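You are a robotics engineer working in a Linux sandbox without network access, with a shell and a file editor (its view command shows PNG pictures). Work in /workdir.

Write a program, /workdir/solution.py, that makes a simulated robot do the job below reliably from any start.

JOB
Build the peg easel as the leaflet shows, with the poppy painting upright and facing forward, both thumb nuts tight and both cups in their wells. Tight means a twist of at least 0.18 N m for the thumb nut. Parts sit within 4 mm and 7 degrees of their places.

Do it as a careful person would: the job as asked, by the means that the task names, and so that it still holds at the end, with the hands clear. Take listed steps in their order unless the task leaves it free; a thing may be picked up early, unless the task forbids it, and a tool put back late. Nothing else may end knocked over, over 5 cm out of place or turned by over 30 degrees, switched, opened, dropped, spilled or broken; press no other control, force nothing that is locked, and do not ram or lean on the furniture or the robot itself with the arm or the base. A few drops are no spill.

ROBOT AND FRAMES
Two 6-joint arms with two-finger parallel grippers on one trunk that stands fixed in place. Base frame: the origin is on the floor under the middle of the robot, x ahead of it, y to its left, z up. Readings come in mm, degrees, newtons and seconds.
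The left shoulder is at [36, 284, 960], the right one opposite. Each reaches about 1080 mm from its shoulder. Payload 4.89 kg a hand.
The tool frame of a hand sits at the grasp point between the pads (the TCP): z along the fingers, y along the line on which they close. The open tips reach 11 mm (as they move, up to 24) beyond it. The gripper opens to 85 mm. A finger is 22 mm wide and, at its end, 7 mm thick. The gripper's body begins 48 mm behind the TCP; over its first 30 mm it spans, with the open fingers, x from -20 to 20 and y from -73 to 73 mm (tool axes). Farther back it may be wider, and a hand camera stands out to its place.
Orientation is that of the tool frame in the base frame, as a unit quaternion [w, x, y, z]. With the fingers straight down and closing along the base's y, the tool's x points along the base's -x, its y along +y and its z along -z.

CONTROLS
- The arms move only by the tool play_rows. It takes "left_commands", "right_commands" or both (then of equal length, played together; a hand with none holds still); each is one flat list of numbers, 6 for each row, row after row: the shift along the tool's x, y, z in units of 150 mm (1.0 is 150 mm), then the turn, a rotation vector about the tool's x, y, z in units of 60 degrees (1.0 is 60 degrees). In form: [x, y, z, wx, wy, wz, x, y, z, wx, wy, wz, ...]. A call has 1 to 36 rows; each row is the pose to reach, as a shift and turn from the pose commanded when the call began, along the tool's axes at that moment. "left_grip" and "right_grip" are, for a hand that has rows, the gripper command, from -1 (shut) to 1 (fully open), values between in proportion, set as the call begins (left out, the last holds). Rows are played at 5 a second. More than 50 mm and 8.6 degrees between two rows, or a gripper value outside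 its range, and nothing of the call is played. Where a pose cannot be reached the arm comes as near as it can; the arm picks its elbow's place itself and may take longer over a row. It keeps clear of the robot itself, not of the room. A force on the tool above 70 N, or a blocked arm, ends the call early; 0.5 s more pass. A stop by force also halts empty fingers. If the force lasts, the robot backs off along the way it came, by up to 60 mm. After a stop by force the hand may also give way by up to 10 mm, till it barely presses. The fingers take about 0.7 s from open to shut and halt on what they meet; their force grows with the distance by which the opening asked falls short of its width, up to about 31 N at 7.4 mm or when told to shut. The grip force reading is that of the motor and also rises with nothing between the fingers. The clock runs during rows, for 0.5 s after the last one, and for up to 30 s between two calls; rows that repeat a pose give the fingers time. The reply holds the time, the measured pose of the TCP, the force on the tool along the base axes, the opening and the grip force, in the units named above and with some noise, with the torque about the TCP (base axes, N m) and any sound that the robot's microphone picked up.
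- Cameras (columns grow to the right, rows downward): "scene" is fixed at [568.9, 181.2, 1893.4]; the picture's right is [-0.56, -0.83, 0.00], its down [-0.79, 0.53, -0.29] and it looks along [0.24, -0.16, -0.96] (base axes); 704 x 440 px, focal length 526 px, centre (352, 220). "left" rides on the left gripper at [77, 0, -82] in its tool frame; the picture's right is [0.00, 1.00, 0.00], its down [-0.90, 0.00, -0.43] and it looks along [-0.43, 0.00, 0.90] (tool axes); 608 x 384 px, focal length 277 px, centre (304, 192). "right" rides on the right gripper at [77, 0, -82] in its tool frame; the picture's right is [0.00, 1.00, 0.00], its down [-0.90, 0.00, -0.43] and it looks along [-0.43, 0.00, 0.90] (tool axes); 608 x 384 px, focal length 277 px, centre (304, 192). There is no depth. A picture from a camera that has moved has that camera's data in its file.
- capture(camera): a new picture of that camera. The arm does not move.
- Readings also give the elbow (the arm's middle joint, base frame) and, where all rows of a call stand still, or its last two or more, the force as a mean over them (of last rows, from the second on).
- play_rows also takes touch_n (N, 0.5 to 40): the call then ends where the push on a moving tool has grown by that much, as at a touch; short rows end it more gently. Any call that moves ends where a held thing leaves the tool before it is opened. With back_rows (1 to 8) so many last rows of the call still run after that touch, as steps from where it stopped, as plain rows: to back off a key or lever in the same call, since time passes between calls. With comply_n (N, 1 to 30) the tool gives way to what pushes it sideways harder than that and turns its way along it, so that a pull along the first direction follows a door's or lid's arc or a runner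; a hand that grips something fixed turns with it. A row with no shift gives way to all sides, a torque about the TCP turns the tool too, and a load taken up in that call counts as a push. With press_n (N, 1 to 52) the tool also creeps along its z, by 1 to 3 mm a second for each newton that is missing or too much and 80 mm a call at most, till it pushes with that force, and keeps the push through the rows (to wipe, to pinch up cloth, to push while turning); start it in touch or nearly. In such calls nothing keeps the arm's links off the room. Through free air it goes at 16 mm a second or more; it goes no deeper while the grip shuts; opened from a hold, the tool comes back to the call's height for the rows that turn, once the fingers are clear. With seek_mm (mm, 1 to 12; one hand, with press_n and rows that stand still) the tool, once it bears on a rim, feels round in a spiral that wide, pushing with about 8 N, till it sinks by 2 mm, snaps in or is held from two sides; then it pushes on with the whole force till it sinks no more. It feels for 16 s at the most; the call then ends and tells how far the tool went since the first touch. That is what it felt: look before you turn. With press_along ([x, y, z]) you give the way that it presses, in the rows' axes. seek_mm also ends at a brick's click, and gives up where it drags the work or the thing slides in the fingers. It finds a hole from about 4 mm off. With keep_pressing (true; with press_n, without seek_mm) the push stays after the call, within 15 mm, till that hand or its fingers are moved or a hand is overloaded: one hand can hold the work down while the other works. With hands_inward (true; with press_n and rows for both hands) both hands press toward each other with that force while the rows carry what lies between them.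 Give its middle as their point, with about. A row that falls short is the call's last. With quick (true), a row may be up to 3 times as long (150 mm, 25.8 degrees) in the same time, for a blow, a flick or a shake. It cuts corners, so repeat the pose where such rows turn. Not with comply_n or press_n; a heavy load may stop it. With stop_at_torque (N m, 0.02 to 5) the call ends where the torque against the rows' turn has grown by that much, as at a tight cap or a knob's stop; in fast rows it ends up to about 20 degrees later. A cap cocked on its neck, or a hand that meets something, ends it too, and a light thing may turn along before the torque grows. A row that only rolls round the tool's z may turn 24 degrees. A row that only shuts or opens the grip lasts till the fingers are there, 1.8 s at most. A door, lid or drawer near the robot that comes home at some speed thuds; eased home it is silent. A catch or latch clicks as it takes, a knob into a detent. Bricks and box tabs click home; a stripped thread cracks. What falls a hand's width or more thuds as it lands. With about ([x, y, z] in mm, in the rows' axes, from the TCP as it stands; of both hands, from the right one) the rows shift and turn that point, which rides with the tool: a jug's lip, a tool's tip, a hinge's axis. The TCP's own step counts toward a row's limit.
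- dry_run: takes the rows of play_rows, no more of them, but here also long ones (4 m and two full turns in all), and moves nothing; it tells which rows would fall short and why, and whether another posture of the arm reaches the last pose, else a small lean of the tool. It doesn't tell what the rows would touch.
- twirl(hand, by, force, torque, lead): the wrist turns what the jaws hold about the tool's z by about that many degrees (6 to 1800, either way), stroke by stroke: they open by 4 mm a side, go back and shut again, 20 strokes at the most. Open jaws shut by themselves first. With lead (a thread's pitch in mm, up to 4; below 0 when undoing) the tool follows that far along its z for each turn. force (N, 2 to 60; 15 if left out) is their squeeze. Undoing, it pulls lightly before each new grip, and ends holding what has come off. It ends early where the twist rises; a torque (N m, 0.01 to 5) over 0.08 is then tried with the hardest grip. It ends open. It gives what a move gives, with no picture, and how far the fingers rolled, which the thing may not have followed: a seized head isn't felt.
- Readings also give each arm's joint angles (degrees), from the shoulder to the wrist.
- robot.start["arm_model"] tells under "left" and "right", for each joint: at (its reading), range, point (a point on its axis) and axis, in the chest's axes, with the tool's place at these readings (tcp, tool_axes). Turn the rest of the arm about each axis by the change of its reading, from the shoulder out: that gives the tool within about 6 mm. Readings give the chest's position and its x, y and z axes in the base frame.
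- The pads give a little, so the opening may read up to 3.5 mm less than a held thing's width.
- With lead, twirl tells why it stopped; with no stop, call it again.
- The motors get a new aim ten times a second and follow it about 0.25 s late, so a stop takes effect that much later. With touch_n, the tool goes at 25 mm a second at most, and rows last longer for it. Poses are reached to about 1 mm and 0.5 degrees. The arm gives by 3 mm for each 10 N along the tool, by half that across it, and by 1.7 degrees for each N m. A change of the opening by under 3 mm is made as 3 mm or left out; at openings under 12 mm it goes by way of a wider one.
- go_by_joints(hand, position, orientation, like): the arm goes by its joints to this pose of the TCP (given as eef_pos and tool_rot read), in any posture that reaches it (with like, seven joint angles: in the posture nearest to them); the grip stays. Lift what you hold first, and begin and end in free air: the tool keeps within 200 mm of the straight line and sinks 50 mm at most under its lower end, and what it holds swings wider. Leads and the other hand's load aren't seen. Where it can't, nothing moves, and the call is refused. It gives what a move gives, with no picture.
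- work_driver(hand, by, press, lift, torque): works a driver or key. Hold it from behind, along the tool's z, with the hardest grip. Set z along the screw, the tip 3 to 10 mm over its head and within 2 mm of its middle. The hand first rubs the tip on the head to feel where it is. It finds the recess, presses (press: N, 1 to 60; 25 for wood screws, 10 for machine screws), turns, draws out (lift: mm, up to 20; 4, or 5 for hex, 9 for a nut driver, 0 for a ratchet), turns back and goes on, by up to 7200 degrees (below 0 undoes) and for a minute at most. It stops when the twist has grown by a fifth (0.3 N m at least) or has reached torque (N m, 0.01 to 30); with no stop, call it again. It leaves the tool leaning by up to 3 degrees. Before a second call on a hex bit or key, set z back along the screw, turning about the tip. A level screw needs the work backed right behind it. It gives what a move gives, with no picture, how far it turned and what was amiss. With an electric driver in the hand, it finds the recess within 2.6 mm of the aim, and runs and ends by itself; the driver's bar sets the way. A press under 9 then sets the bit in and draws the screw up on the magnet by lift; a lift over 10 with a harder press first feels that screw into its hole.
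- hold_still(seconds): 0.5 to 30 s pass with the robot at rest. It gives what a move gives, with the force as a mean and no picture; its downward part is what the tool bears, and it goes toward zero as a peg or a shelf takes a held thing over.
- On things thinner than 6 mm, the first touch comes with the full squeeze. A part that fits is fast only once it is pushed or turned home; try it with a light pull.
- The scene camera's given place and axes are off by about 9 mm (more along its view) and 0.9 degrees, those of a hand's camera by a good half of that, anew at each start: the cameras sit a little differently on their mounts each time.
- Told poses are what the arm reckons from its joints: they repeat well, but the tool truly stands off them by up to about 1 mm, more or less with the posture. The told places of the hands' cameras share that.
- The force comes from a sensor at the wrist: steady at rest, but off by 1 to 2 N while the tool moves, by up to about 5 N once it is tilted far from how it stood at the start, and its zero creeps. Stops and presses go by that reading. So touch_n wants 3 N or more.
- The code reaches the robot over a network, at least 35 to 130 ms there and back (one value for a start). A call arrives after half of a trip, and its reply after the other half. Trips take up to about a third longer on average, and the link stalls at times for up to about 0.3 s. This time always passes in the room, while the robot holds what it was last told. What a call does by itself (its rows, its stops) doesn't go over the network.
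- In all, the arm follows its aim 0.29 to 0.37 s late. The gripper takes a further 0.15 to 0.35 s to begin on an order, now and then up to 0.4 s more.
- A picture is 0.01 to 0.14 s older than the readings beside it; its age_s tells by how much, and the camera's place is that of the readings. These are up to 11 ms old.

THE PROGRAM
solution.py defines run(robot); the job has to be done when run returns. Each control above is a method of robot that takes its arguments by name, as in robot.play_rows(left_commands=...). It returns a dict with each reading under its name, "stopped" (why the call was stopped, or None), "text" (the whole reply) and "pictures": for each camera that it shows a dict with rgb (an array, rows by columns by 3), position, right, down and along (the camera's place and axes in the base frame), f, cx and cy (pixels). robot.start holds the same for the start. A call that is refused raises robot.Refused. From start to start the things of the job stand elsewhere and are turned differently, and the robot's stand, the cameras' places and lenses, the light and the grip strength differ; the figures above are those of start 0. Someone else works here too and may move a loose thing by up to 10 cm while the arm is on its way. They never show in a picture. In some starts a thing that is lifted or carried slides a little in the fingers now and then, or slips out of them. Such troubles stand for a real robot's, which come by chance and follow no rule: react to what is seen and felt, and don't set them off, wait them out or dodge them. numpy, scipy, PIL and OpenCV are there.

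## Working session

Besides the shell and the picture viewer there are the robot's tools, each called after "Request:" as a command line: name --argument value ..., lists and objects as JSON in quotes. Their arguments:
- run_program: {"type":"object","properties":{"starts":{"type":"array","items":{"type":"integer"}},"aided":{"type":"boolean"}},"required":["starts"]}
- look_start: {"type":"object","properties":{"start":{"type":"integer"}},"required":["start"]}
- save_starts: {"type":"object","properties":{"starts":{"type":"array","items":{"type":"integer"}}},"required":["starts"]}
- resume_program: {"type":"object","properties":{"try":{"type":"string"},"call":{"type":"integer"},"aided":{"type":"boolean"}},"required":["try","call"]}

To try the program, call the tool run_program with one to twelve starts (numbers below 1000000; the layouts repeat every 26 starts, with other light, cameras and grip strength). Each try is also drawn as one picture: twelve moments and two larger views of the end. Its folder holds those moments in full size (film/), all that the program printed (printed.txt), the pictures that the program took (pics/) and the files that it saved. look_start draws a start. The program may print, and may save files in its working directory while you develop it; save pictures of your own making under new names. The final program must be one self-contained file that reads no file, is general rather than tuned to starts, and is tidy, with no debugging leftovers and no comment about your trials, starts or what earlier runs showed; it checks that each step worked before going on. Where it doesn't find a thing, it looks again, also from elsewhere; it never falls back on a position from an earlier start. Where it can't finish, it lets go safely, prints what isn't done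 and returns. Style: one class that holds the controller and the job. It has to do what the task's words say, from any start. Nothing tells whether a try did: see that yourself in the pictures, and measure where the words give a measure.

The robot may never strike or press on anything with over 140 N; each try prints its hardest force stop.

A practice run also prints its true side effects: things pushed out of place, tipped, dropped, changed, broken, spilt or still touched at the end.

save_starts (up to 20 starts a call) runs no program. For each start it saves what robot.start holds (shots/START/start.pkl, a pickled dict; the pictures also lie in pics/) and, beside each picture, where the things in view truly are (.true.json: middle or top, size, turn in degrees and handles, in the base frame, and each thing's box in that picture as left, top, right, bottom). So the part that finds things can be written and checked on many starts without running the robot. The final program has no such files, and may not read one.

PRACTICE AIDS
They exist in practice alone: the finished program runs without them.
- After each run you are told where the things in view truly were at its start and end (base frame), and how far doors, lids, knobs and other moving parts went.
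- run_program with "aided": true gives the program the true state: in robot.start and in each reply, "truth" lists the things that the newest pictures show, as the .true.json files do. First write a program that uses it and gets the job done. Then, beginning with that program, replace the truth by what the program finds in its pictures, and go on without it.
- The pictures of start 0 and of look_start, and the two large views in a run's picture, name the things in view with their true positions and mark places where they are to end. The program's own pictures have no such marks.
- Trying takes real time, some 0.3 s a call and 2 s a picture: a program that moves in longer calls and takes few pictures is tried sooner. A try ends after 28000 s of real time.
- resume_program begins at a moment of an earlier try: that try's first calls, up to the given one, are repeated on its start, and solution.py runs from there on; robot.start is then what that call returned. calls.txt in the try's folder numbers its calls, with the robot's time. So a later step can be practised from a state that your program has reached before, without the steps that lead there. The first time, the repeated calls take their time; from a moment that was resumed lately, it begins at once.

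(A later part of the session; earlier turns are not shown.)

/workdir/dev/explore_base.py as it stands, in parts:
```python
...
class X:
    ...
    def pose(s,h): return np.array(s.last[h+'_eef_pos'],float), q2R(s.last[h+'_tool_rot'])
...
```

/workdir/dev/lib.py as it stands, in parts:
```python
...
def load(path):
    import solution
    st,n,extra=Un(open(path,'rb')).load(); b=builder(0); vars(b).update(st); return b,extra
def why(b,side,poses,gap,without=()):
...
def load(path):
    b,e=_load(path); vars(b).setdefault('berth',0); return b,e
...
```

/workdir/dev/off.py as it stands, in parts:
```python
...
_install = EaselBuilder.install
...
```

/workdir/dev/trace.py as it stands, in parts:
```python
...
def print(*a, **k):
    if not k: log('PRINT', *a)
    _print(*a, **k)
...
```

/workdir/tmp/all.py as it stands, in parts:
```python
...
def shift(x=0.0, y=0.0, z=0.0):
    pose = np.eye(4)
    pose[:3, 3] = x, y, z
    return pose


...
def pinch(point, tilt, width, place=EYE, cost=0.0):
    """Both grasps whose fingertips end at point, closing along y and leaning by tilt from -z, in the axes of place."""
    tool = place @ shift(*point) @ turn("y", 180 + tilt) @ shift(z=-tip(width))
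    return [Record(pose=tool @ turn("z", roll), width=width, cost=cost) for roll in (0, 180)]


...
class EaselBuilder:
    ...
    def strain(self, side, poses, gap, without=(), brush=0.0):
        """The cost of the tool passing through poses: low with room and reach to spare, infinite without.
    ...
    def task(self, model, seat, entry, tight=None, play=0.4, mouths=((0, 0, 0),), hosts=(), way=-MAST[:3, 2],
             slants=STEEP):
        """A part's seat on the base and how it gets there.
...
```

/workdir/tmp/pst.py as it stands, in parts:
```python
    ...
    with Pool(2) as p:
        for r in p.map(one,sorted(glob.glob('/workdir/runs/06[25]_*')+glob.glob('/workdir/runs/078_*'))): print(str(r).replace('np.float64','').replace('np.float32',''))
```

Request:
run_program --starts '[2039,2043,2044,2045,2046,2047,2048,2049,2050,2051,2052,2053]' --aided true

```text
start 2039: the program ran to its end; ended at 2105 s after 1011 calls; force stops 0; side effects: none; picture: runs/079_start2039/film.png
truly, at the start (base frame, mm): easel base middle [832.0, -27.0, 770.0], turned -90.0 degrees; easel upright middle [813.0, 205.0, 754.0], turned -90.0 degrees; easel peg middle [870.0, 305.0, 754.0], turned -79.0 degrees; dipper cup middle [690.0, 269.0, 761.0], turned -143.0 degrees; easel upright middle [813.0, 149.0, 754.0], turned -90.0 degrees; easel peg middle [845.0, 368.0, 754.0], turned -111.0 degrees; dipper cup middle [692.0, -294.0, 761.0], turned 56.0 degrees; canvas ledge middle [781.0, -213.0, 760.0], turned 6.0 degrees; poppy field painting middle [800.0, -396.0, 811.0], turned -174.0 degrees; top canvas holder middle [835.0, -298.0, 757.0], turned 6.0 degrees; head rail middle [850.0, 265.0, 754.0], turned 0.0 degrees; thumb nut middle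 [702.0, 327.0, 753.0], turned -106.0 degrees; thumb nut middle [915.0, 383.0, 750.0], turned -51.0 degrees; upright parts board middle [810.0, 245.0, 758.0], turned -90.0 degrees
truly, at the end (base frame, mm): easel base middle [758.0, -11.0, 770.0], turned 87.0 degrees; easel upright middle [727.0, 51.0, 892.0], turned 86.0 degrees; dipper cup middle [840.0, 30.0, 775.0], turned 109.0 degrees; easel upright middle [720.0, -69.0, 892.0], turned 86.0 degrees; dipper cup middle [834.0, -59.0, 775.0], turned -7.0 degrees; canvas ledge middle [745.0, -10.0, 838.0], turned 87.0 degrees; poppy field painting middle [737.0, -5.0, 908.0], turned 87.0 degrees; top canvas holder middle [717.0, -8.0, 973.0], turned 87.0 degrees; head rail middle [699.0, -8.0, 1002.0], turned -93.0 degrees; thumb nut middle [694.0, -67.0, 1017.0], turned -93.0 degrees; thumb nut middle [701.0, 52.0, 1017.0], turned 109.0 degrees; ledge parts board middle [790.0, -301.0, 753.0], turned -84.0 degrees
Setback: no hand can reach the edge of the painting.
Setback: no hand can reach the edge of the painting.
Setback: no hand can reach the edge of the painting.
The easel is built.

start 2043: the program ran to its end; ended at 2952 s after 1280 calls; force stops 0; side effects: none; picture: runs/079_start2043/film.png
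truly, at the start (base frame, mm): easel base middle [811.0, -126.0, 770.0], turned -92.0 degrees; easel upright middle [813.0, 105.0, 754.0], turned -90.0 degrees; easel peg middle [761.0, 366.0, 748.0], turned 89.0 degrees; dipper cup middle [653.0, 212.0, 759.0], turned 34.0 degrees; easel upright middle [813.0, 49.0, 754.0], turned -90.0 degrees; easel peg middle [877.0, 283.0, 762.0], turned -165.0 degrees; dipper cup middle [668.0, -422.0, 759.0], turned -154.0 degrees; canvas ledge middle [835.0, -309.0, 760.0], turned -3.0 degrees; poppy field painting middle [824.0, -492.0, 811.0], turned 177.0 degrees; top canvas holder middle [874.0, -401.0, 757.0], turned -3.0 degrees; head rail middle [850.0, 165.0, 754.0], turned 0.0 degrees; thumb nut middle [797.0, 283.0, 747.0], turned -31.0 degrees; thumb nut middle [712.0, 294.0, 747.0], turned 57.0 degrees; ledge parts board middle [829.0, -398.0, 753.0], turned -93.0 degrees; upright parts board middle [810.0, 145.0, 758.0], turned -90.0 degrees
truly, at the end (base frame, mm): easel base middle [760.0, -118.0, 770.0], turned 77.0 degrees; easel upright middle [740.0, -51.0, 892.0], turned 76.0 degrees; dipper cup middle [847.0, -92.0, 775.0], turned 78.0 degrees; easel upright middle [712.0, -168.0, 892.0], turned 76.0 degrees; dipper cup middle [827.0, -180.0, 775.0], turned -46.0 degrees; canvas ledge middle [748.0, -115.0, 838.0], turned 77.0 degrees; poppy field painting middle [740.0, -108.0, 908.0], turned 77.0 degrees; top canvas holder middle [721.0, -108.0, 973.0], turned 77.0 degrees; head rail middle [702.0, -104.0, 1002.0], turned -103.0 degrees; thumb nut middle [687.0, -162.0, 1017.0], turned 128.0 degrees; thumb nut middle [715.0, -45.0, 1017.0], turned -97.0 degrees
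Setback: the holder has left the fingers.
Setback: the fingers met something on their way to the rail.
Setback: the left arm was stopped: stopped in row 15 (left hand): the held thing left the tool; the commanded pose is now the measured one.
Setback: the left arm was stopped: stopped in row 4 (left hand): the held thing left the tool; the commanded pose is now the measured one.
Setback: no hand can reach the edge of the painting.
Setback: no hand can reach the edge of the painting.
Setback: no hand can reach the edge of the painting.
Setback: the nut has left the fingers.
Setback: no hand can reach the edge of the painting.
Setback: no hand can reach the edge of the painting.
Setback: no hand can reach the edge of the painting.
Setback: the cup sits badly in the fingers.
Setback: the cup sits badly in the fingers.
Not done: painting

start 2044: the program ran to its end; ended at 2235 s after 975 calls; force stops 0; side effects: none; picture: runs/079_start2044/film.png
truly, at the start (base frame, mm): easel base middle [919.0, -130.0, 770.0], turned -90.0 degrees; easel upright middle [913.0, 105.0, 754.0], turned -90.0 degrees; easel peg middle [764.0, 290.0, 762.0], turned -35.0 degrees; dipper cup middle [805.0, 170.0, 761.0], turned -90.0 degrees; easel upright middle [913.0, 49.0, 754.0], turned -90.0 degrees; easel peg middle [889.0, 287.0, 762.0], turned 15.0 degrees; dipper cup middle [765.0, -309.0, 759.0], turned 117.0 degrees; canvas ledge middle [922.0, -303.0, 760.0], turned 3.0 degrees; poppy field painting middle [931.0, -487.0, 811.0], turned -177.0 degrees; top canvas holder middle [971.0, -391.0, 757.0], turned 3.0 degrees; head rail middle [950.0, 165.0, 754.0], turned 0.0 degrees; thumb nut middle [809.0, 222.0, 753.0], turned -52.0 degrees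; thumb nut middle [952.0, 293.0, 747.0], turned -143.0 degrees; ledge parts board middle [926.0, -392.0, 753.0], turned -87.0 degrees
truly, at the end (base frame, mm): easel base middle [826.0, -115.0, 770.0], turned 76.0 degrees; easel upright middle [806.0, -48.0, 892.0], turned 76.0 degrees; dipper cup middle [913.0, -90.0, 775.0], turned 1.0 degrees; easel upright middle [778.0, -165.0, 892.0], turned 76.0 degrees; dipper cup middle [891.0, -176.0, 775.0], turned 27.0 degrees; canvas ledge middle [813.0, -111.0, 838.0], turned 76.0 degrees; poppy field painting middle [804.0, -113.0, 908.0], turned 76.0 degrees; top canvas holder middle [786.0, -104.0, 973.0], turned 76.0 degrees; head rail middle [767.0, -101.0, 1002.0], turned -104.0 degrees; thumb nut middle [780.0, -42.0, 1017.0], turned 88.0 degrees; thumb nut middle [752.0, -158.0, 1017.0], turned 114.0 degrees
Setback: no hand can reach the edge of the painting.
Setback: no hand can reach the edge of the painting.
Setback: no hand can reach the edge of the painting.
Setback: no hand can reach the edge of the painting.
Setback: no hand can reach the edge of the painting.
Setback: no hand can reach the edge of the painting.
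Not done: painting

start 2045: the program ran to its end; ended at 2397 s after 1112 calls; force stops 0; side effects: none; picture: runs/079_start2045/film.png
truly, at the start (base frame, mm): easel base middle [779.0, -72.0, 770.0], turned -93.0 degrees; easel upright middle [813.0, 155.0, 754.0], turned -90.0 degrees; easel peg middle [686.0, 268.0, 754.0], turned -18.0 degrees; dipper cup middle [705.0, 220.0, 761.0], turned -90.0 degrees; easel upright middle [813.0, 99.0, 754.0], turned -90.0 degrees; easel peg middle [771.0, 278.0, 754.0], turned -131.0 degrees; dipper cup middle [685.0, -361.0, 761.0], turned -54.0 degrees; canvas ledge middle [740.0, -248.0, 760.0], turned 172.0 degrees; poppy field painting middle [810.0, -450.0, 811.0], turned -180.0 degrees; top canvas holder middle [809.0, -340.0, 757.0], turned 3.0 degrees; head rail middle [850.0, 215.0, 754.0], turned 0.0 degrees; thumb nut middle [679.0, 339.0, 747.0], turned -85.0 degrees; thumb nut middle [865.0, 340.0, 747.0], turned -43.0 degrees; upright parts board middle [810.0, 195.0, 758.0], turned -90.0 degrees
truly, at the end (base frame, mm): easel base middle [758.0, -60.0, 770.0], turned 81.0 degrees; easel upright middle [733.0, 5.0, 892.0], turned 80.0 degrees; dipper cup middle [843.0, -28.0, 775.0], turned 154.0 degrees; easel upright middle [714.0, -114.0, 892.0], turned 80.0 degrees; dipper cup middle [829.0, -118.0, 775.0], turned -72.0 degrees; canvas ledge middle [745.0, -59.0, 838.0], turned 81.0 degrees; poppy field painting middle [738.0, -53.0, 908.0], turned 81.0 degrees; top canvas holder middle [718.0, -54.0, 973.0], turned 81.0 degrees; head rail middle [699.0, -51.0, 1002.0], turned -99.0 degrees; thumb nut middle [688.0, -110.0, 1017.0], turned 71.0 degrees; thumb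 nut middle [708.0, 9.0, 1017.0], turned 54.0 degrees; ledge parts board middle [810.0, -355.0, 753.0], turned -90.0 degrees
Setback: the left arm was stopped: stopped in row 5 (left hand): the held thing left the tool; the commanded pose is now the measured one.
Setback: the easel is not where it was.
Setback: no hand can reach the edge of the painting.
Setback: no hand can reach the edge of the painting.
Setback: no hand can reach the edge of the painting.
Setback: no hand can reach the edge of the painting.
Setback: no hand can reach the edge of the painting.
Setback: no hand can reach the edge of the painting.
Not done: painting

start 2046: the program ran to its end; ended at 2528 s after 1147 calls; force stops 0; side effects: none; picture: runs/079_start2046/film.png
truly, at the start (base frame, mm): easel base middle [929.0, -140.0, 770.0], turned 7.0 degrees; easel upright middle [913.0, 105.0, 754.0], turned -90.0 degrees; easel peg middle [771.0, 232.0, 754.0], turned 118.0 degrees; dipper cup middle [764.0, 165.0, 761.0], turned 94.0 degrees; easel upright middle [913.0, 49.0, 754.0], turned -90.0 degrees; easel peg middle [926.0, 210.0, 754.0], turned 174.0 degrees; dipper cup middle [802.0, -384.0, 761.0], turned -114.0 degrees; canvas ledge middle [910.0, -316.0, 760.0], turned 0.0 degrees; poppy field painting middle [910.0, -500.0, 811.0], turned 180.0 degrees; top canvas holder middle [955.0, -406.0, 757.0], turned 0.0 degrees; head rail middle [950.0, 165.0, 754.0], turned 0.0 degrees; thumb nut middle [787.0, 290.0, 747.0], turned 28.0 degrees; thumb nut middle [850.0, 237.0, 753.0], turned 79.0 degrees; upright parts board middle [910.0, 145.0, 758.0], turned -90.0 degrees
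truly, at the end (base frame, mm): easel base middle [827.0, -114.0, 770.0], turned 76.0 degrees; easel upright middle [807.0, -47.0, 892.0], turned 76.0 degrees; dipper cup middle [914.0, -90.0, 775.0], turned -174.0 degrees; easel upright middle [778.0, -163.0, 892.0], turned 76.0 degrees; dipper cup middle [892.0, -176.0, 775.0], turned 112.0 degrees; canvas ledge middle [814.0, -110.0, 838.0], turned 76.0 degrees; poppy field painting middle [804.0, -114.0, 908.0], turned 76.0 degrees; top canvas holder middle [786.0, -104.0, 973.0], turned 75.0 degrees; head rail middle [768.0, -99.0, 1002.0], turned -104.0 degrees; thumb nut middle [781.0, -41.0, 1017.0], turned -158.0 degrees; thumb nut middle [752.0, -156.0, 1017.0], turned 130.0 degrees
Setback: the fingers missed the nut.
Setback: no hand can reach the edge of the painting.
Setback: no hand can reach the edge of the painting.
Setback: no hand can reach the edge of the painting.
Setback: no hand can reach the edge of the painting.
Setback: no hand can reach the edge of the painting.
Setback: no hand can reach the edge of the painting.
Not done: painting

start 2047: the program ran to its end; ended at 2282 s after 1045 calls; force stops 0; side effects: none; picture: runs/079_start2047/film.png
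truly, at the start (base frame, mm): easel base middle [907.0, -18.0, 770.0], turned -88.0 degrees; easel upright middle [863.0, 205.0, 754.0], turned -90.0 degrees; easel peg middle [719.0, 312.0, 754.0], turned 68.0 degrees; dipper cup middle [701.0, 252.0, 759.0], turned -58.0 degrees; easel upright middle [863.0, 149.0, 754.0], turned -90.0 degrees; easel peg middle [950.0, 374.0, 754.0], turned -13.0 degrees; dipper cup middle [704.0, -225.0, 758.0], turned 159.0 degrees; canvas ledge middle [867.0, -209.0, 760.0], turned -5.0 degrees; poppy field painting middle [852.0, -393.0, 811.0], turned 175.0 degrees; top canvas holder middle [824.0, -300.0, 757.0], turned -177.0 degrees; head rail middle [897.0, 256.0, 754.0], turned 176.0 degrees; thumb nut middle [873.0, 308.0, 753.0], turned -81.0 degrees; thumb nut middle [754.0, 383.0, 747.0], turned 119.0 degrees; ledge parts board middle [860.0, -298.0, 753.0], turned -95.0 degrees; upright parts board middle [860.0, 245.0, 758.0], turned -90.0 degrees
truly, at the end (base frame, mm): easel base middle [801.0, -6.0, 770.0], turned 87.0 degrees; easel upright middle [769.0, 55.0, 892.0], turned 87.0 degrees; dipper cup middle [882.0, 34.0, 775.0], turned 18.0 degrees; easel upright middle [762.0, -64.0, 892.0], turned 87.0 degrees; dipper cup middle [878.0, -55.0, 775.0], turned 101.0 degrees; canvas ledge middle [788.0, -5.0, 838.0], turned 87.0 degrees; poppy field painting middle [779.0, -1.0, 908.0], turned 87.0 degrees; top canvas holder middle [759.0, -4.0, 973.0], turned 87.0 degrees; head rail middle [740.0, -4.0, 1002.0], turned 87.0 degrees; thumb nut middle [736.0, -63.0, 1017.0], turned 174.0 degrees; thumb nut middle [742.0, 56.0, 1017.0], turned 165.0 degrees
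Setback: the fingers missed the nut.
Setback: no hand can reach the edge of the painting.
Setback: no hand can reach the edge of the painting.
Setback: no hand can reach the edge of the painting.
Setback: no hand can reach the edge of the painting.
Setback: no hand can reach the edge of the painting.
Setback: no hand can reach the edge of the painting.
Not done: painting

start 2048: the program ran to its end; ended at 2010 s after 972 calls; force stops 0; side effects: none; picture: runs/079_start2048/film.png
truly, at the start (base frame, mm): easel base middle [817.0, 32.0, 770.0], turned -93.0 degrees; easel upright middle [813.0, 255.0, 754.0], turned -90.0 degrees; easel peg middle [775.0, 439.0, 762.0], turned 178.0 degrees; dipper cup middle [695.0, 327.0, 761.0], turned -64.0 degrees; easel upright middle [813.0, 199.0, 754.0], turned -90.0 degrees; easel peg middle [843.0, 362.0, 754.0], turned 33.0 degrees; dipper cup middle [650.0, -325.0, 759.0], turned 133.0 degrees; canvas ledge middle [810.0, -166.0, 760.0], turned 0.0 degrees; poppy field painting middle [810.0, -350.0, 811.0], turned 180.0 degrees; top canvas holder middle [855.0, -256.0, 757.0], turned 0.0 degrees; head rail middle [850.0, 315.0, 754.0], turned 0.0 degrees; thumb nut middle [728.0, 432.0, 750.0], turned -176.0 degrees; thumb nut middle [915.0, 455.0, 747.0], turned 34.0 degrees; upright parts board middle [810.0, 295.0, 758.0], turned -90.0 degrees; ledge parts board middle [810.0, -255.0, 753.0], turned -90.0 degrees
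truly, at the end (base frame, mm): easel base middle [758.0, 44.0, 770.0], turned 93.0 degrees; easel upright middle [720.0, 102.0, 892.0], turned 92.0 degrees; dipper cup middle [834.0, 92.0, 775.0], turned 1.0 degrees; easel upright middle [726.0, -17.0, 892.0], turned 92.0 degrees; dipper cup middle [838.0, 3.0, 775.0], turned 76.0 degrees; canvas ledge middle [745.0, 43.0, 838.0], turned 93.0 degrees; poppy field painting middle [737.0, 39.0, 908.0], turned 93.0 degrees; top canvas holder middle [717.0, 42.0, 973.0], turned 92.0 degrees; head rail middle [698.0, 41.0, 1002.0], turned -87.0 degrees; thumb nut middle [700.0, -19.0, 1017.0], turned -8.0 degrees; thumb nut middle [694.0, 101.0, 1017.0], turned -155.0 degrees
Setback: the upright is no longer where it was.
Setback: no hand can reach the edge of the painting.
Setback: no hand can reach the edge of the painting.
Setback: no hand can reach the edge of the painting.
Setback: no hand can reach the edge of the painting.
Setback: no hand can reach the edge of the painting.
Setback: no hand can reach the edge of the painting.
Not done: painting

start 2049: the program ran to its end; ended at 2510 s after 1091 calls; force stops 0; side effects: none; picture: runs/079_start2049/film.png
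truly, at the start (base frame, mm): easel base middle [900.0, 28.0, 770.0], turned -91.0 degrees; easel upright middle [870.0, 253.0, 754.0], turned -90.0 degrees; easel peg middle [976.0, 414.0, 754.0], turned -107.0 degrees; dipper cup middle [705.0, 341.0, 758.0], turned 23.0 degrees; easel upright middle [869.0, 197.0, 754.0], turned -90.0 degrees; easel peg middle [855.0, 419.0, 754.0], turned 80.0 degrees; dipper cup middle [704.0, -317.0, 759.0], turned -32.0 degrees; canvas ledge middle [859.0, -150.0, 760.0], turned 1.0 degrees; poppy field painting middle [864.0, -334.0, 811.0], turned -179.0 degrees; top canvas holder middle [907.0, -239.0, 757.0], turned 1.0 degrees; head rail middle [907.0, 312.0, 754.0], turned 0.0 degrees; thumb nut middle [917.0, 354.0, 753.0], turned -80.0 degrees; thumb nut middle [778.0, 357.0, 753.0], turned 108.0 degrees; upright parts board middle [867.0, 293.0, 758.0], turned -90.0 degrees
truly, at the end (base frame, mm): easel base middle [800.0, 43.0, 770.0], turned 93.0 degrees; easel upright middle [761.0, 101.0, 892.0], turned 93.0 degrees; easel peg middle [783.0, 102.0, 815.0], turned 91.0 degrees; dipper cup middle [881.0, 3.0, 775.0], turned 101.0 degrees; easel upright middle [768.0, -19.0, 892.0], turned 92.0 degrees; easel peg middle [789.0, -17.0, 815.0], turned 94.0 degrees; dipper cup middle [876.0, 93.0, 775.0], turned -55.0 degrees; canvas ledge middle [787.0, 43.0, 838.0], turned 93.0 degrees; poppy field painting middle [778.0, 48.0, 908.0], turned 93.0 degrees; top canvas holder middle [759.0, 41.0, 973.0], turned 93.0 degrees; head rail middle [740.0, 40.0, 1002.0], turned -87.0 degrees; thumb nut middle [735.0, 100.0, 1017.0], turned 107.0 degrees; thumb nut middle [743.0, -20.0, 1017.0], turned 13.0 degrees
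Setback: no hand can reach the edge of the painting.
Setback: no hand can reach the edge of the painting.
Setback: no hand can reach the edge of the painting.
Setback: no hand can reach the edge of the painting.
Setback: no hand can reach the edge of the painting.
Setback: no hand can reach the edge of the painting.
Setback: the left arm was stopped: stopped in row 7 (left hand): the held thing left the tool; the commanded pose is now the measured one.
Not done: painting

start 2050: the program ran to its end; ended at 2375 s after 1100 calls; force stops 0; side effects: none; picture: runs/079_start2050/film.png
truly, at the start (base frame, mm): easel base middle [835.0, -72.0, 770.0], turned -93.0 degrees; easel upright middle [813.0, 155.0, 754.0], turned -90.0 degrees; easel peg middle [779.0, 334.0, 762.0], turned 174.0 degrees; dipper cup middle [652.0, 260.0, 759.0], turned 14.0 degrees; easel upright middle [813.0, 99.0, 754.0], turned -90.0 degrees; easel peg middle [905.0, 249.0, 756.0], turned -172.0 degrees; dipper cup middle [661.0, -366.0, 761.0], turned 100.0 degrees; canvas ledge middle [792.0, -260.0, 760.0], turned 3.0 degrees; poppy field painting middle [803.0, -444.0, 811.0], turned -177.0 degrees; top canvas holder middle [842.0, -347.0, 757.0], turned 3.0 degrees; head rail middle [850.0, 215.0, 754.0], turned 0.0 degrees; thumb nut middle [800.0, 264.0, 753.0], turned -52.0 degrees; thumb nut middle [854.0, 344.0, 747.0], turned 162.0 degrees; ledge parts board middle [797.0, -349.0, 753.0], turned -87.0 degrees
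truly, at the end (base frame, mm): easel base middle [758.0, -60.0, 770.0], turned 81.0 degrees; easel upright middle [732.0, 4.0, 892.0], turned 81.0 degrees; dipper cup middle [843.0, -28.0, 775.0], turned 82.0 degrees; easel upright middle [714.0, -114.0, 892.0], turned 80.0 degrees; dipper cup middle [829.0, -116.0, 775.0], turned 0.0 degrees; canvas ledge middle [745.0, -59.0, 838.0], turned 81.0 degrees; poppy field painting middle [735.0, -64.0, 908.0], turned 81.0 degrees; top canvas holder middle [717.0, -54.0, 973.0], turned 82.0 degrees; head rail middle [699.0, -52.0, 1002.0], turned -98.0 degrees; thumb nut middle [689.0, -111.0, 1017.0], turned -158.0 degrees; thumb nut middle [707.0, 8.0, 1017.0], turned 144.0 degrees; ledge parts board middle [797.0, -349.0, 753.0], turned -87.0 degrees
Setback: the base is no longer where it was.
Setback: no hand can reach the edge of the painting.
Setback: no hand can reach the edge of the painting.
Setback: no hand can reach the edge of the painting.
Setback: no hand can reach the edge of the painting.
Setback: no hand can reach the edge of the painting.
Setback: no hand can reach the edge of the painting.
Not done: painting

start 2051: the program ran to its end; ended at 2252 s after 1049 calls; force stops 0; side effects: none; picture: runs/079_start2051/film.png
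truly, at the start (base frame, mm): easel base middle [882.0, 56.0, 770.0], turned -93.0 degrees; easel upright middle [813.0, 305.0, 754.0], turned -90.0 degrees; easel peg middle [797.0, 482.0, 762.0], turned -36.0 degrees; dipper cup middle [676.0, 370.0, 761.0], turned -21.0 degrees; easel upright middle [813.0, 249.0, 754.0], turned -90.0 degrees; easel peg middle [737.0, 486.0, 762.0], turned 52.0 degrees; dipper cup middle [652.0, -298.0, 759.0], turned 146.0 degrees; canvas ledge middle [810.0, -116.0, 760.0], turned 0.0 degrees; poppy field painting middle [810.0, -300.0, 811.0], turned -180.0 degrees; top canvas holder middle [841.0, -232.0, 757.0], turned 5.0 degrees; head rail middle [845.0, 346.0, 754.0], turned -1.0 degrees; thumb nut middle [889.0, 397.0, 753.0], turned -51.0 degrees; thumb nut middle [809.0, 392.0, 753.0], turned 8.0 degrees; upright parts board middle [810.0, 345.0, 758.0], turned -90.0 degrees
truly, at the end (base frame, mm): easel base middle [755.0, 89.0, 770.0], turned 99.0 degrees; easel upright middle [730.0, 24.0, 892.0], turned 98.0 degrees; dipper cup middle [825.0, 147.0, 775.0], turned 33.0 degrees; easel upright middle [711.0, 143.0, 892.0], turned 98.0 degrees; dipper cup middle [839.0, 57.0, 775.0], turned 67.0 degrees; canvas ledge middle [742.0, 87.0, 838.0], turned 99.0 degrees; poppy field painting middle [735.0, 80.0, 908.0], turned 99.0 degrees; top canvas holder middle [715.0, 83.0, 973.0], turned 99.0 degrees; head rail middle [696.0, 79.0, 1002.0], turned -81.0 degrees; thumb nut middle [685.0, 139.0, 1017.0], turned 111.0 degrees; thumb nut middle [704.0, 20.0, 1017.0], turned -103.0 degrees
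Setback: no hand can reach the edge of the painting.
Setback: no hand can reach the edge of the painting.
Setback: no hand can reach the edge of the painting.
Setback: no hand can reach the edge of the painting.
Setback: no hand can reach the edge of the painting.
Setback: no hand can reach the edge of the painting.
Not done: painting

start 2052: the program ran to its end; ended at 2182 s after 1030 calls; force stops 0; side effects: none; picture: runs/079_start2052/film.png
truly, at the start (base frame, mm): easel base middle [874.0, -24.0, 770.0], turned -90.0 degrees; easel upright middle [863.0, 205.0, 754.0], turned -90.0 degrees; easel peg middle [732.0, 317.0, 754.0], turned 84.0 degrees; dipper cup middle [755.0, 270.0, 761.0], turned -90.0 degrees; easel upright middle [863.0, 149.0, 754.0], turned -90.0 degrees; easel peg middle [851.0, 301.0, 754.0], turned -122.0 degrees; dipper cup middle [746.0, -327.0, 761.0], turned -73.0 degrees; canvas ledge middle [860.0, -209.0, 760.0], turned -1.0 degrees; poppy field painting middle [856.0, -393.0, 811.0], turned 179.0 degrees; top canvas holder middle [904.0, -300.0, 757.0], turned -1.0 degrees; head rail middle [900.0, 265.0, 754.0], turned 0.0 degrees; thumb nut middle [906.0, 381.0, 750.0], turned 111.0 degrees; thumb nut middle [798.0, 390.0, 747.0], turned 82.0 degrees; upright parts board middle [860.0, 245.0, 758.0], turned -90.0 degrees
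truly, at the end (base frame, mm): easel base middle [800.0, -4.0, 770.0], turned 87.0 degrees; easel upright middle [767.0, 57.0, 892.0], turned 87.0 degrees; dipper cup middle [879.0, 37.0, 775.0], turned 162.0 degrees; easel upright middle [761.0, -62.0, 892.0], turned 87.0 degrees; dipper cup middle [875.0, -54.0, 775.0], turned 58.0 degrees; canvas ledge middle [786.0, -4.0, 838.0], turned 87.0 degrees; poppy field painting middle [777.0, 3.0, 908.0], turned 87.0 degrees; top canvas holder middle [757.0, -3.0, 973.0], turned 87.0 degrees; head rail middle [739.0, -1.0, 1002.0], turned -93.0 degrees; thumb nut middle [740.0, 58.0, 1017.0], turned 168.0 degrees; thumb nut middle [734.0, -61.0, 1017.0], turned -114.0 degrees
Setback: no hand can reach the edge of the painting.
Setback: no hand can reach the edge of the painting.
Setback: no hand can reach the edge of the painting.
Setback: no hand can reach the edge of the painting.
Setback: no hand can reach the edge of the painting.
Setback: no hand can reach the edge of the painting.
Not done: painting

start 2053: the program ran to its end; ended at 2932 s after 1425 calls; force stops 0; side effects: none; picture: runs/079_start2053/film.png
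truly, at the start (base frame, mm): easel base middle [818.0, -19.0, 770.0], turned -90.0 degrees; easel upright middle [813.0, 205.0, 754.0], turned -90.0 degrees; easel peg middle [843.0, 303.0, 754.0], turned 38.0 degrees; dipper cup middle [705.0, 270.0, 761.0], turned -90.0 degrees; easel upright middle [813.0, 149.0, 754.0], turned -90.0 degrees; easel peg middle [752.0, 304.0, 754.0], turned -22.0 degrees; dipper cup middle [721.0, -333.0, 761.0], turned -97.0 degrees; canvas ledge middle [834.0, -210.0, 760.0], turned -4.0 degrees; poppy field painting middle [812.0, -395.0, 811.0], turned 177.0 degrees; top canvas holder middle [862.0, -304.0, 757.0], turned -3.0 degrees; head rail middle [850.0, 265.0, 754.0], turned 0.0 degrees; thumb nut middle [713.0, 395.0, 747.0], turned -164.0 degrees; thumb nut middle [655.0, 321.0, 751.0], turned -98.0 degrees; upright parts board middle [810.0, 245.0, 758.0], turned -90.0 degrees
truly, at the end (base frame, mm): easel base middle [756.0, -7.0, 770.0], turned 87.0 degrees; easel upright middle [724.0, 55.0, 892.0], turned 86.0 degrees; dipper cup middle [837.0, 34.0, 775.0], turned 147.0 degrees; easel upright middle [717.0, -65.0, 892.0], turned 86.0 degrees; dipper cup middle [832.0, -57.0, 775.0], turned -99.0 degrees; canvas ledge middle [743.0, -6.0, 838.0], turned 87.0 degrees; poppy field painting middle [734.0, -1.0, 908.0], turned 87.0 degrees; top canvas holder middle [714.0, -5.0, 973.0], turned 87.0 degrees; head rail middle [695.0, -4.0, 1002.0], turned -93.0 degrees; thumb nut middle [690.0, -63.0, 1017.0], turned -2.0 degrees; thumb nut middle [697.0, 56.0, 1017.0], turned 160.0 degrees
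Setback: the base is no longer where it was.
Setback: the nut does not go in.
Setback: no hand can reach the edge of the painting.
Setback: no hand can reach the edge of the painting.
Setback: no hand can reach the edge of the painting.
Setback: no hand can reach the edge of the painting.
Setback: no hand can reach the edge of the painting.
Setback: no hand can reach the edge of the painting.
Not done: painting
```

```bash
cd /workdir; export OMP_NUM_THREADS=1 OPENBLAS_NUM_THREADS=1; grep -h "VERDICT" runs/079*/log.txt | cut -c1-170; for d in runs/079*; do echo $d $(grep -h "OFFSET\|aside\|TRUE poppy" $d/log.txt | sed 's/.*on mast/T/; s/^\[[0-9]*\]//' | awk '{if($1=="T"){gsub(/\[/,"");printf "(%s) ",$2} else printf "%s ",$2}'); done; cat > tmp/nud.py <<'E'
exec(open('/workdir/dev/lib.py').read())
for d in sorted(glob.glob('/workdir/runs/079_*'))[:3]:
    b,_=load(sorted(glob.glob(d+'/c*_install.pkl'))[-1]); task=b.tasks[5]; seat=b.base.pose@task.seat
    for end in (1,-1):
        aside=5*end; side='left' if end>0 else 'right'
        for tilt in (90,78,66,50):
            for push in pinch([end*(89.5+11*np.cos(np.radians(tilt))),0,32],end*tilt,0):
                path=[seat@shift(off)@push.pose for off in (aside+45*end,aside+6*end,0)]
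                print(d[-4:],side,tilt,b.strain(side,path,0,[task.part]),why(b,side,path,0,[task.part]))
E
python3 tmp/nud.py | head -34 | sed 's/np.float64//g'; cat src/20_arm.py | sed -n 1,200p
```

```text
[1010] VERDICT FAILED upr 1.0 | upr 0.3 | peg 2.0 | peg 1.2 | led 0.7 | pai 4.9 BAD tilt 0 yaw 0 | hol 0.9 | rai 0.5 | nut 1.1 | nut 1.6 | cup 1.0 | cup 1.3
[1279] VERDICT FAILED upr 1.0 | upr 0.6 | peg 1.3 | peg 0.4 | led 0.5 | pai 5.3 BAD tilt 0 yaw 0 | hol 1.4 | rai 1.2 | nut 0.9 | nut 1.8 | cup 0.8 | cup 0.4
[974] VERDICT OK upr 0.5 | upr 0.7 | peg 0.4 | peg 1.4 | led 1.3 | pai 3.5 | hol 1.1 | rai 2.1 | nut 0.5 | nut 0.6 | cup 1.7 | cup 0.3
[1111] VERDICT OK upr 0.5 | upr 0.3 | peg 1.7 | peg 0.5 | led 1.2 | pai 3.9 | hol 1.0 | rai 1.1 | nut 0.6 | nut 1.7 | cup 1.4 | cup 0.5
[1146] VERDICT FAILED upr 0.5 | upr 0.8 | peg 1.2 | peg 0.7 | led 1.3 | pai 5.7 BAD tilt 0 yaw 0 | hol 1.0 | rai 2.2 | nut 1.4 | nut 0.6 | cup 0.7 | cup 0.7
[1044] VERDICT OK upr 0.8 | upr 0.7 | peg 1.3 | peg 0.4 | led 0.7 | pai 4.0 | hol 0.9 | rai 2.7 | nut 0.4 | nut 1.2 | cup 1.0 | cup 0.9
[971] VERDICT OK upr 0.3 | upr 0.8 | peg 2.3 | peg 1.1 | led 0.7 | pai 3.9 | hol 0.4 | rai 1.5 | nut 0.6 | nut 0.9 | cup 0.8 | cup 1.0
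[1090] VERDICT FAILED upr 0.7 | upr 0.3 | peg 1.3 | peg 1.3 | led 0.9 | pai 6.2 BAD tilt 0 yaw 0 | hol 0.4 | rai 1.5 | nut 1.6 | nut 0.4 | cup 0.9 | cup 1.0
[1099] VERDICT FAILED upr 1.0 | upr 0.3 | peg 0.8 | peg 1.8 | led 1.2 | pai 7.6 BAD tilt 0 yaw 0 | hol 0.6 | rai 1.6 | nut 2.0 | nut 1.1 | cup 0.9 | cup 0.5
[1048] VERDICT FAILED upr 0.3 | upr 0.5 | peg 0.5 | peg 0.8 | led 0.7 | pai 5.8 BAD tilt 0 yaw 0 | hol 1.0 | rai 1.4 | nut 0.7 | nut 0.6 | cup 0.6 | cup 1.4
[1029] VERDICT FAILED upr 1.3 | upr 0.7 | peg 1.7 | peg 0.4 | led 1.6 | pai 6.1 BAD tilt 0 yaw 0 | hol 2.2 | rai 2.4 | nut 1.2 | nut 1.8 | cup 1.4 | cup 1.8
[1424] VERDICT FAILED upr 0.3 | upr 0.7 | peg 1.1 | peg 0.4 | led 0.7 | pai 5.0 BAD tilt 0 yaw 0 | hol 0.9 | rai 2.4 | nut 1.3 | nut 0.5 | cup 1.0 | cup 0.3
runs/079_start2039 5.0 (5.3) (4.1) -1.9 (4.1) 3.8 in (4.6) -3.2 in (3.7) 3.1 in (3.7) 3.2
runs/079_start2043 5.3 (3.9) (4.5) 4.5 in (4.4) 4.7 in (5.1) 4.5 in (4.9) 4.7 (4.8) 4.1 in (4.8) 4.0 in (5.3) 4.0 in (5.3) 4.0
runs/079_start2044 -4.6 (-4.3) (-4.1) -4.1 in (-3.8) -4.6 in (-3.7) -5.0 in (-3.2) -3.9 (-4.2) -4.2 in (-2.7) -3.4 in (-3.2) -3.4 in (-3.3) -3.5
runs/079_start2045 4.3 (4.6) (3.6) 4.2 in (4.6) 4.0 in (4.9) 3.9 in (4.7) 3.8 (4.1) 4.6 in (4.6) 4.2 in (4.3) 3.9 in (3.7) 4.4
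runs/079_start2046 -6.9 (-5.6) (-6.4) -6.3 in (-6.5) -3.1 in (-7.4) -6.8 in (-6.6) -5.8 (-5.6) -6.5 in (-5.5) -6.6 in (-5.6) -5.8 in (-5.3) -5.7
runs/079_start2047 3.4 (3.7) (4.6) 4.3 in (5.) 4.1 in (4.5) 3.7 in (5.) 3.9 (4.4) 4.3 in (5.2) 3.8 in (5.2) 3.8 in (5.3) 4.1
runs/079_start2048 -4.3 (-5.6) (-6.1) -4.3 in (-5.9) -5.0 in (-6.3) -4.8 in (-6.3) -4.8 (-6.) -4.0 in (-5.7) -3.8 in (-5.5) -3.9 in (-5.7) -4.0
runs/079_start2049 3.8 (3.6) (4.2) 4.7 in (3.) 4.4 in (5.) 5.0 in (4.8) 5.0 (4.4) 5.1 in (5.5) 5.3 in (5.3) 5.6 in (5.1) 5.4
runs/079_start2050 -5.8 (-5.7) (-7.) -6.7 in (-6.5) -7.0 in (-6.1) -6.3 in (-6.) -6.3 (-6.5) -6.6 in (-6.1) -6.7 in (-6.1) -6.7 in (-6.) -6.7
runs/079_start2051 -5.6 (-5.5) (-5.2) -6.1 in (-5.7) -5.7 in (-5.6) -6.0 in (-5.3) -5.8 (-4.8) -6.1 in (-4.9) -5.8 in (-4.6) -5.8 in (-4.3) -5.8
runs/079_start2052 5.9 (7.) (6.1) 5.2 in (6.5) 5.2 in (6.4) 5.4 in (6.3) 5.4 (7.5) 6.0 in (8.2) 5.8 in (7.8) 5.8 in (8.) 5.8
runs/079_start2053 4.3 (1.8) (2.6) 4.0 in (1.9) 3.6 in (1.6) 3.8 in (1.9) 3.5 (2.7) 3.8 in (3.2) 4.5 in (2.7) 3.9 in (2.5) 3.9
2039 left 90 inf reach [-99. -99. -99.] [ -9.  58.  64.  32.  12. -12.]
2039 left 90 inf reach [-99. -99. -99.] [ -9.  58.  64.  32.  12. 168.]
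2039 left 78 inf reach [-99. -99. -99.] [-9. 47. 84. 93. 15. 39.]
2039 left 78 inf reach [-99. -99. -99.] [  -9.   47.   84.   93.   15. -141.]
2039 left 66 inf reach [238. -99. -99.] [ -4.  44.  91. 129.  24.  71.]
2039 left 66 inf reach [238. -99. -99.] [  -4.   44.   91.  129.   24. -109.]
2039 left 50 0.7915671539933715 ((16.0), 'ledge', 2, array([-11.,  -7.,  24.]), (0.0))
2039 left 50 0.8368177854201659 ((16.0), 'ledge', 2, array([11.,  7., 24.]), (0.0))
2039 right 90 inf reach [-99. -99. -99.] [-11.  53.  75.  38.   8. 168.]
2039 right 90 inf reach [-99. -99. -99.] [-11.  53.  75.  38.   8. -12.]
2039 right 78 inf reach [-99. -99. -99.] [ -11.   43.   96.  115.   13. -127.]
2039 right 78 inf reach [-99. -99. -99.] [-11.  43.  96. 115.  13.  53.]
2039 right 66 inf reach [-99. -99. -99.] [ -10.   40.  100.  136.   24. -106.]
2039 right 66 inf reach [-99. -99. -99.] [-10.  40. 100. 136.  24.  74.]
2039 right 50 0.8024938548935292 ((16.2), 'ledge', 2, array([11., -7., 24.]), (0.0))
2039 right 50 0.7940619958176357 ((16.2), 'ledge', 2, array([-11.,   7.,  24.]), (0.0))
2043 left 90 inf reach [-99. -99. -99.] [  0.  73.  34.  16.  13. -12.]
2043 left 90 inf reach [-99. -99. -99.] [  0.  73.  34.  16.  13. 168.]
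2043 left 78 inf reach [-99. -99. -99.] [ 0. 57. 63. 79. 16. 35.]
2043 left 78 inf reach [-99. -99. -99.] [   0.   57.   63.   79.   16. -145.]
2043 left 66 inf reach [151. -99. -99.] [  4.  52.  72. 116.  24.  67.]
2043 left 66 inf reach [151. -99. -99.] [   4.   52.   72.  116.   24. -113.]
2043 left 50 0.9882711234477665 ((16.1), 'ledge', 2, array([-11.,  -7.,  24.]), (0.0))
2043 left 50 1.6995544808930982 ((16.1), 'ledge', 2, array([11.,  7., 24.]), (0.0))
2043 right 90 inf reach [-99. -99. -99.] [-21.  46.  89.  46.   8. 169.]
2043 right 90 inf reach [-99. -99. -99.] [-21.  46.  89.  46.   8. -11.]
2043 right 78 inf reach [-99. -99. -99.] [ -21.   38.  108.  122.   13. -126.]
2043 right 78 inf reach [-99. -99. -99.] [-21.  38. 108. 122.  13.  54.]
2043 right 66 inf reach [-99. -99. -99.] [ -20.   34.  111.  143.   24. -106.]
2043 right 66 inf reach [-99. -99. -99.] [-20.  34. 111. 143.  24.  74.]
2043 right 50 1.1382872735078586 ((16.5), 'ledge', 2, array([11., -7., 24.]), (0.0))
2043 right 50 1.743241267676439 ((16.5), 'ledge', 2, array([-11.,   7.,  24.]), (0.0))
2044 left 90 inf reach [-99. -99. -99.] [  0.  89.   0.  -1.  13. -12.]
2044 left 90 inf reach [-99. -99. -99.] [  0.  89.   0.  -1.  13. 168.]


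def blobs(image, radius):
    """By how much each cell outshines all pairs of opposite cells this far away: lines and edges get nothing."""
    padded, (rows, columns) = np.pad(image, radius, mode="edge"), image.shape
    around = np.array([padded[i:i + rows, j:j + columns] for i, j, _ in np.int32(ring(radius, 24)[0] + radius + 0.5)])
    return image - np.minimum(around[:12], around[12:]).max(0)


class Setback(Exception):
    """A step did not work out."""


TROUBLES = Setback, ArithmeticError, LookupError, ValueError, cv2.error


class EaselBuilder:
    def __init__(self, robot):
        self.robot = robot
        self.reading = dict(robot.start)
        self.random = np.random.default_rng(0)
        self.links = {side: self.measure_links(side) for side in SIDES}
        self.aim = {side: self.tool(side) for side in SIDES}
        self.trim = {side: EYE for side in SIDES}
        self.mount = {side: EYE for side in SIDES}
        self.gains = {side: np.ones(3) for side in SIDES}
        self.held = {side: None for side in SIDES}
        self.things, self.lost, self.trail = [], [], []
        self.base = self.site = self.yaw = None
        self.doubt = self.berth = 0
        self.tasks = self.leaflet()
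        self.table = Record(height=740.0, near=None, far=None)

    # ------------------------------------------------------------ kinematics

    def measure_links(self, side):
        model = self.robot.start["arm_model"][side]
        point, across = np.array(model["point"], float), np.array(model["axis"][1], float)
        flat = point - np.outer(point @ across, across)
        down = np.array(model["tool_axes"][2], float)
        wrist = point[5] + unit(model["axis"][5]) * (unit(model["axis"][5]) @ (point[6] - point[5]))
        return Record(root=point[0] + self.robot.start["chest position"], upper=length(flat[3] - flat[1]),
                      fore=length(flat[4] - flat[3]), offset=(wrist - point[0]) @ across,
                      wrist=length(wrist - point[5]), hand=(model["tcp"] - wrist) @ down,
                      limits=np.delete(np.array(model["range"], float), 2, axis=0))

    def solve_joints(self, side, poses):
        """Joint angles for tool poses, and how many mm of reach are to spare (negative: out of reach)."""
        arm, sign = self.links[side], SIDES[side]
        poses = np.asarray(poses)
        x, z = poses[..., :3, 0], poses[..., :3, 2]
        wrist = poses[..., :3, 3] - arm.hand * z - arm.root
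        heading = np.arctan2(wrist[..., 1], wrist[..., 0])
        heading = heading - np.arcsin(np.clip(arm.offset / length(wrist[..., :2]), -1, 1))
        ahead = np.stack([np.cos(heading), np.sin(heading), 0 * heading], -1)
        across = np.cross(UP, ahead)
        link = unit(np.cross(z, across))
        end = wrist - arm.wrist * link
        out, up = (end * ahead).sum(-1), end[..., 2]
        span = np.hypot(out, up)
        elbow = np.arccos(np.clip((span ** 2 - arm.upper ** 2 - arm.fore ** 2) / (2 * arm.upper * arm.fore), -1, 1))
        shoulder = np.arctan2(out, up) - np.arctan2(arm.fore * np.sin(elbow), arm.upper + arm.fore * np.cos(elbow))
        pitch = shoulder + elbow + np.pi / 2 - np.arctan2((link * ahead).sum(-1), link[..., 2])
        swing = np.arccos(np.clip(-sign * (z * across).sum(-1), -1, 1))
        roll = -sign * np.arctan2((np.cross(x, link) * z).sum(-1), -(link * x).sum(-1))
        joints = np.degrees(np.stack([-sign * heading, shoulder, elbow, pitch, swing, roll], -1))
        joints[..., 3] = (joints[..., 3] + 75) % 360 - 75
        allowed = ((joints > arm.limits[:, 0] + 2.5) & (joints < arm.limits[:, 1] - 2.5)).all(-1)
        allowed &= (joints[..., 2] < 145) & (joints[..., 3] > 25) & (joints[..., 4] > 24) & (joints[..., 4] < 140)
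        return joints, np.where(allowed, arm.upper + arm.fore - span - 3, -99.0)

    def skeleton(self, side, joints):
        """The tool's poses at these joint angles, and the ends of the arm's links."""
        arm, sign = self.links[side], SIDES[side]
        heading, shoulder, elbow, pitch, swing, roll = np.radians(joints).T[..., None]
        ahead = np.cos(heading) * [1, 0, 0] - sign * np.sin(heading) * [0, 1, 0]
        across = np.cos(heading) * [0, 1, 0] + sign * np.sin(heading) * [1, 0, 0]
        upper, fore, link, normal = (np.sin(a) * ahead + np.cos(a) * UP for a in (
            shoulder, shoulder + elbow, shoulder + elbow - pitch + np.pi / 2, shoulder + elbow - pitch + np.pi))
        bend = arm.root + arm.upper * upper
        end = bend + arm.fore * fore
        knuckle = end + arm.offset * across
        z = np.sin(swing) * normal - sign * np.cos(swing) * across
        out = np.cos(swing) * normal + sign * np.sin(swing) * across
        x, y = -np.cos(roll) * link - np.sin(roll) * out, sign * (np.cos(roll) * out - np.sin(roll) * link)
        poses = np.tile(EYE, z.shape[:-1] + (1, 1))
        poses[..., :3, :] = np.stack([x, y, z, knuckle + arm.wrist * link + arm.hand * z], -1)
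        return poses, np.stack([arm.root + 0 * bend, bend, end, knuckle, knuckle + arm.wrist * link], -2)

    def arm_balls(self, side, pose):
        """Balls that fill the arm behind the hand."""
        ends = self.skeleton(side, self.solve_joints(side, pose)[0])[1]
        return np.c_[ARM_BALLS[:, :5] @ ends, ARM_BALLS[:, 5] + self.berth]

    # ------------------------------------------------------------ readings and calls

    def tool(self, side):
        pose = shift(*self.reading[side + "_eef_pos"])
        pose[:3, :3] = Rotation.from_quat(np.roll(self.reading[side + "_tool_rot"], -1)).as_matrix()
        return pose

    def gap(self, side):
        return float(np.clip(self.reading[side + "_finger_gap"], 0, 85))

    def force(self, side):
        return np.array(self.reading[side + "_force"], float)

    def call(self, control, **arguments):
        try:
            reply = getattr(self.robot, control)(**arguments)
        except self.robot.Refused as refusal:
            raise Setback(f"{control} was refused: {refusal}") from None
        self.reading.update(reply)
        for side, thing in self.held.items():
            if thing:
                thing.pose = self.tool(side) @ thing.grip
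        return reply

    def play(self, side, poses, gap=None, **options):
        """Plays tool poses as rows, in as many calls as it takes; tells why it stopped, if it did."""
        poses = list(poses)
        if gap is not None:
            options[side + "_grip"] = float(np.clip(gap / 42.5 - 1, -1, 1))
        while poses:
            rows = np.array([untwist(inverse(self.aim[side]) @ pose) for pose in poses[:36]])
            too_far = np.flatnonzero(length(rows[:, 3:]) > 100)
            rows = rows[:too_far[0]] if len(too_far) else rows
            commands = (rows / [150, 150, 150, 60, 60, 60]).ravel().tolist()
            reply = self.call("play_rows", **{side + "_commands": commands}, **options)
            self.aim[side], poses = poses[len(rows) - 1], poses[len(rows):]
            short = "out of reach" in reply["text"] and max(apart(self.tool(side), self.aim[side])) > 2
            stopped = reply["stopped"]
            if "leant on" in reply["text"]:
                stopped, self.berth = "it leant on something", min(self.berth + 6, 18)
            if stopped or short or "press_n" in options or "comply_n" in options:
                self.aim[side] = self.tool(side)
            if stopped:
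                return stopped
            if short:
                raise Setback(f"the {side} hand fell short of its goal")
        return None

    def line(self, side, goal, step=25.0, **options):
        """Moves the tool straight to goal, by step mm a row."""
        self.make_way(side, [goal])
        start = self.aim[side]
        way = untwist(inverse(start) @ goal)
        count = int(np.ceil(max(length(way[:3]) / step, length(way[3:]) / min(step / 3, 6), 0.5)))
        return self.play(side, [start @ twist(way * (k + 1) / count) for k in range(count)], **options)

    def ease(self, side, free):
        """Takes the push off a tool that has given way under it; free is the force that it read without a push."""
        tool = self.tool(side)
        push = (self.force(side) - free) @ tool[:3, :3]
        self.aim[side] = tool
        if length(push) > 4:
            self.aim[side] = tool @ shift(*-push * COMPLIANCE)
            self.play(side, [tool] * 2)
            self.aim[side] = self.tool(side)

    def set_gap(self, side, gap):
        if gap == 0 or abs(gap - self.gap(side)) > 3:
            self.play(side, [self.aim[side]] * 2, gap)

    # ------------------------------------------------------------ clearance and free moves

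    def body(self, side, pose, gap, load=None):
        """Balls that fill an arm with its tool at pose, and points of its load (a model and its grip)."""
        hand = hand_balls(round(gap))
        balls = [np.c_[carry(pose, hand[:, :3]), hand[:, 3]], self.arm_balls(side, pose)]
        if load:
            balls.append(dots(carry(pose @ load[1], load[0])))
        return np.vstack(balls)

    def load(self, side):
        thing = self.held[side]
        return thing and (carry(inverse(thing.pose), self.cloud(thing)), thing.grip)

    def family(self, thing):
        """A thing with all that is mounted on it."""
        return [thing] + [t for t in self.things if t.seat is not None and thing.model is BASE]

    def cloud(self, thing):
        return np.vstack([carry(self.where(t), t.model.cloud) for t in self.family(thing)])

    def where(self, thing):
        return thing.pose if thing.seat is None else self.base.pose @ thing.seat

    def room(self, balls, without=(), ground=1):
        """The least distance of balls from the things, the leaflet and (times ground) the table and its boards."""
        centres, radii = balls[:, :3], balls[:, 3]
        height = centres[:, 2] - self.table.height
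        before = np.maximum(self.table.near - centres[:, 0], 0) if self.table.near else 0
        least = ground * (np.where(before > 0, np.hypot(np.maximum(height, 0), before), height) - radii).min()
        if self.table.far:
            behind = (self.table.far + 0.55 * height - centres[:, 0]) * 0.87 - radii
            least = min(least, np.maximum(behind, height - 290 - radii).min())
        return self.room_among(balls, without, least, ground)

    def room_among(self, balls, without, least=50.0, ground=1):
```

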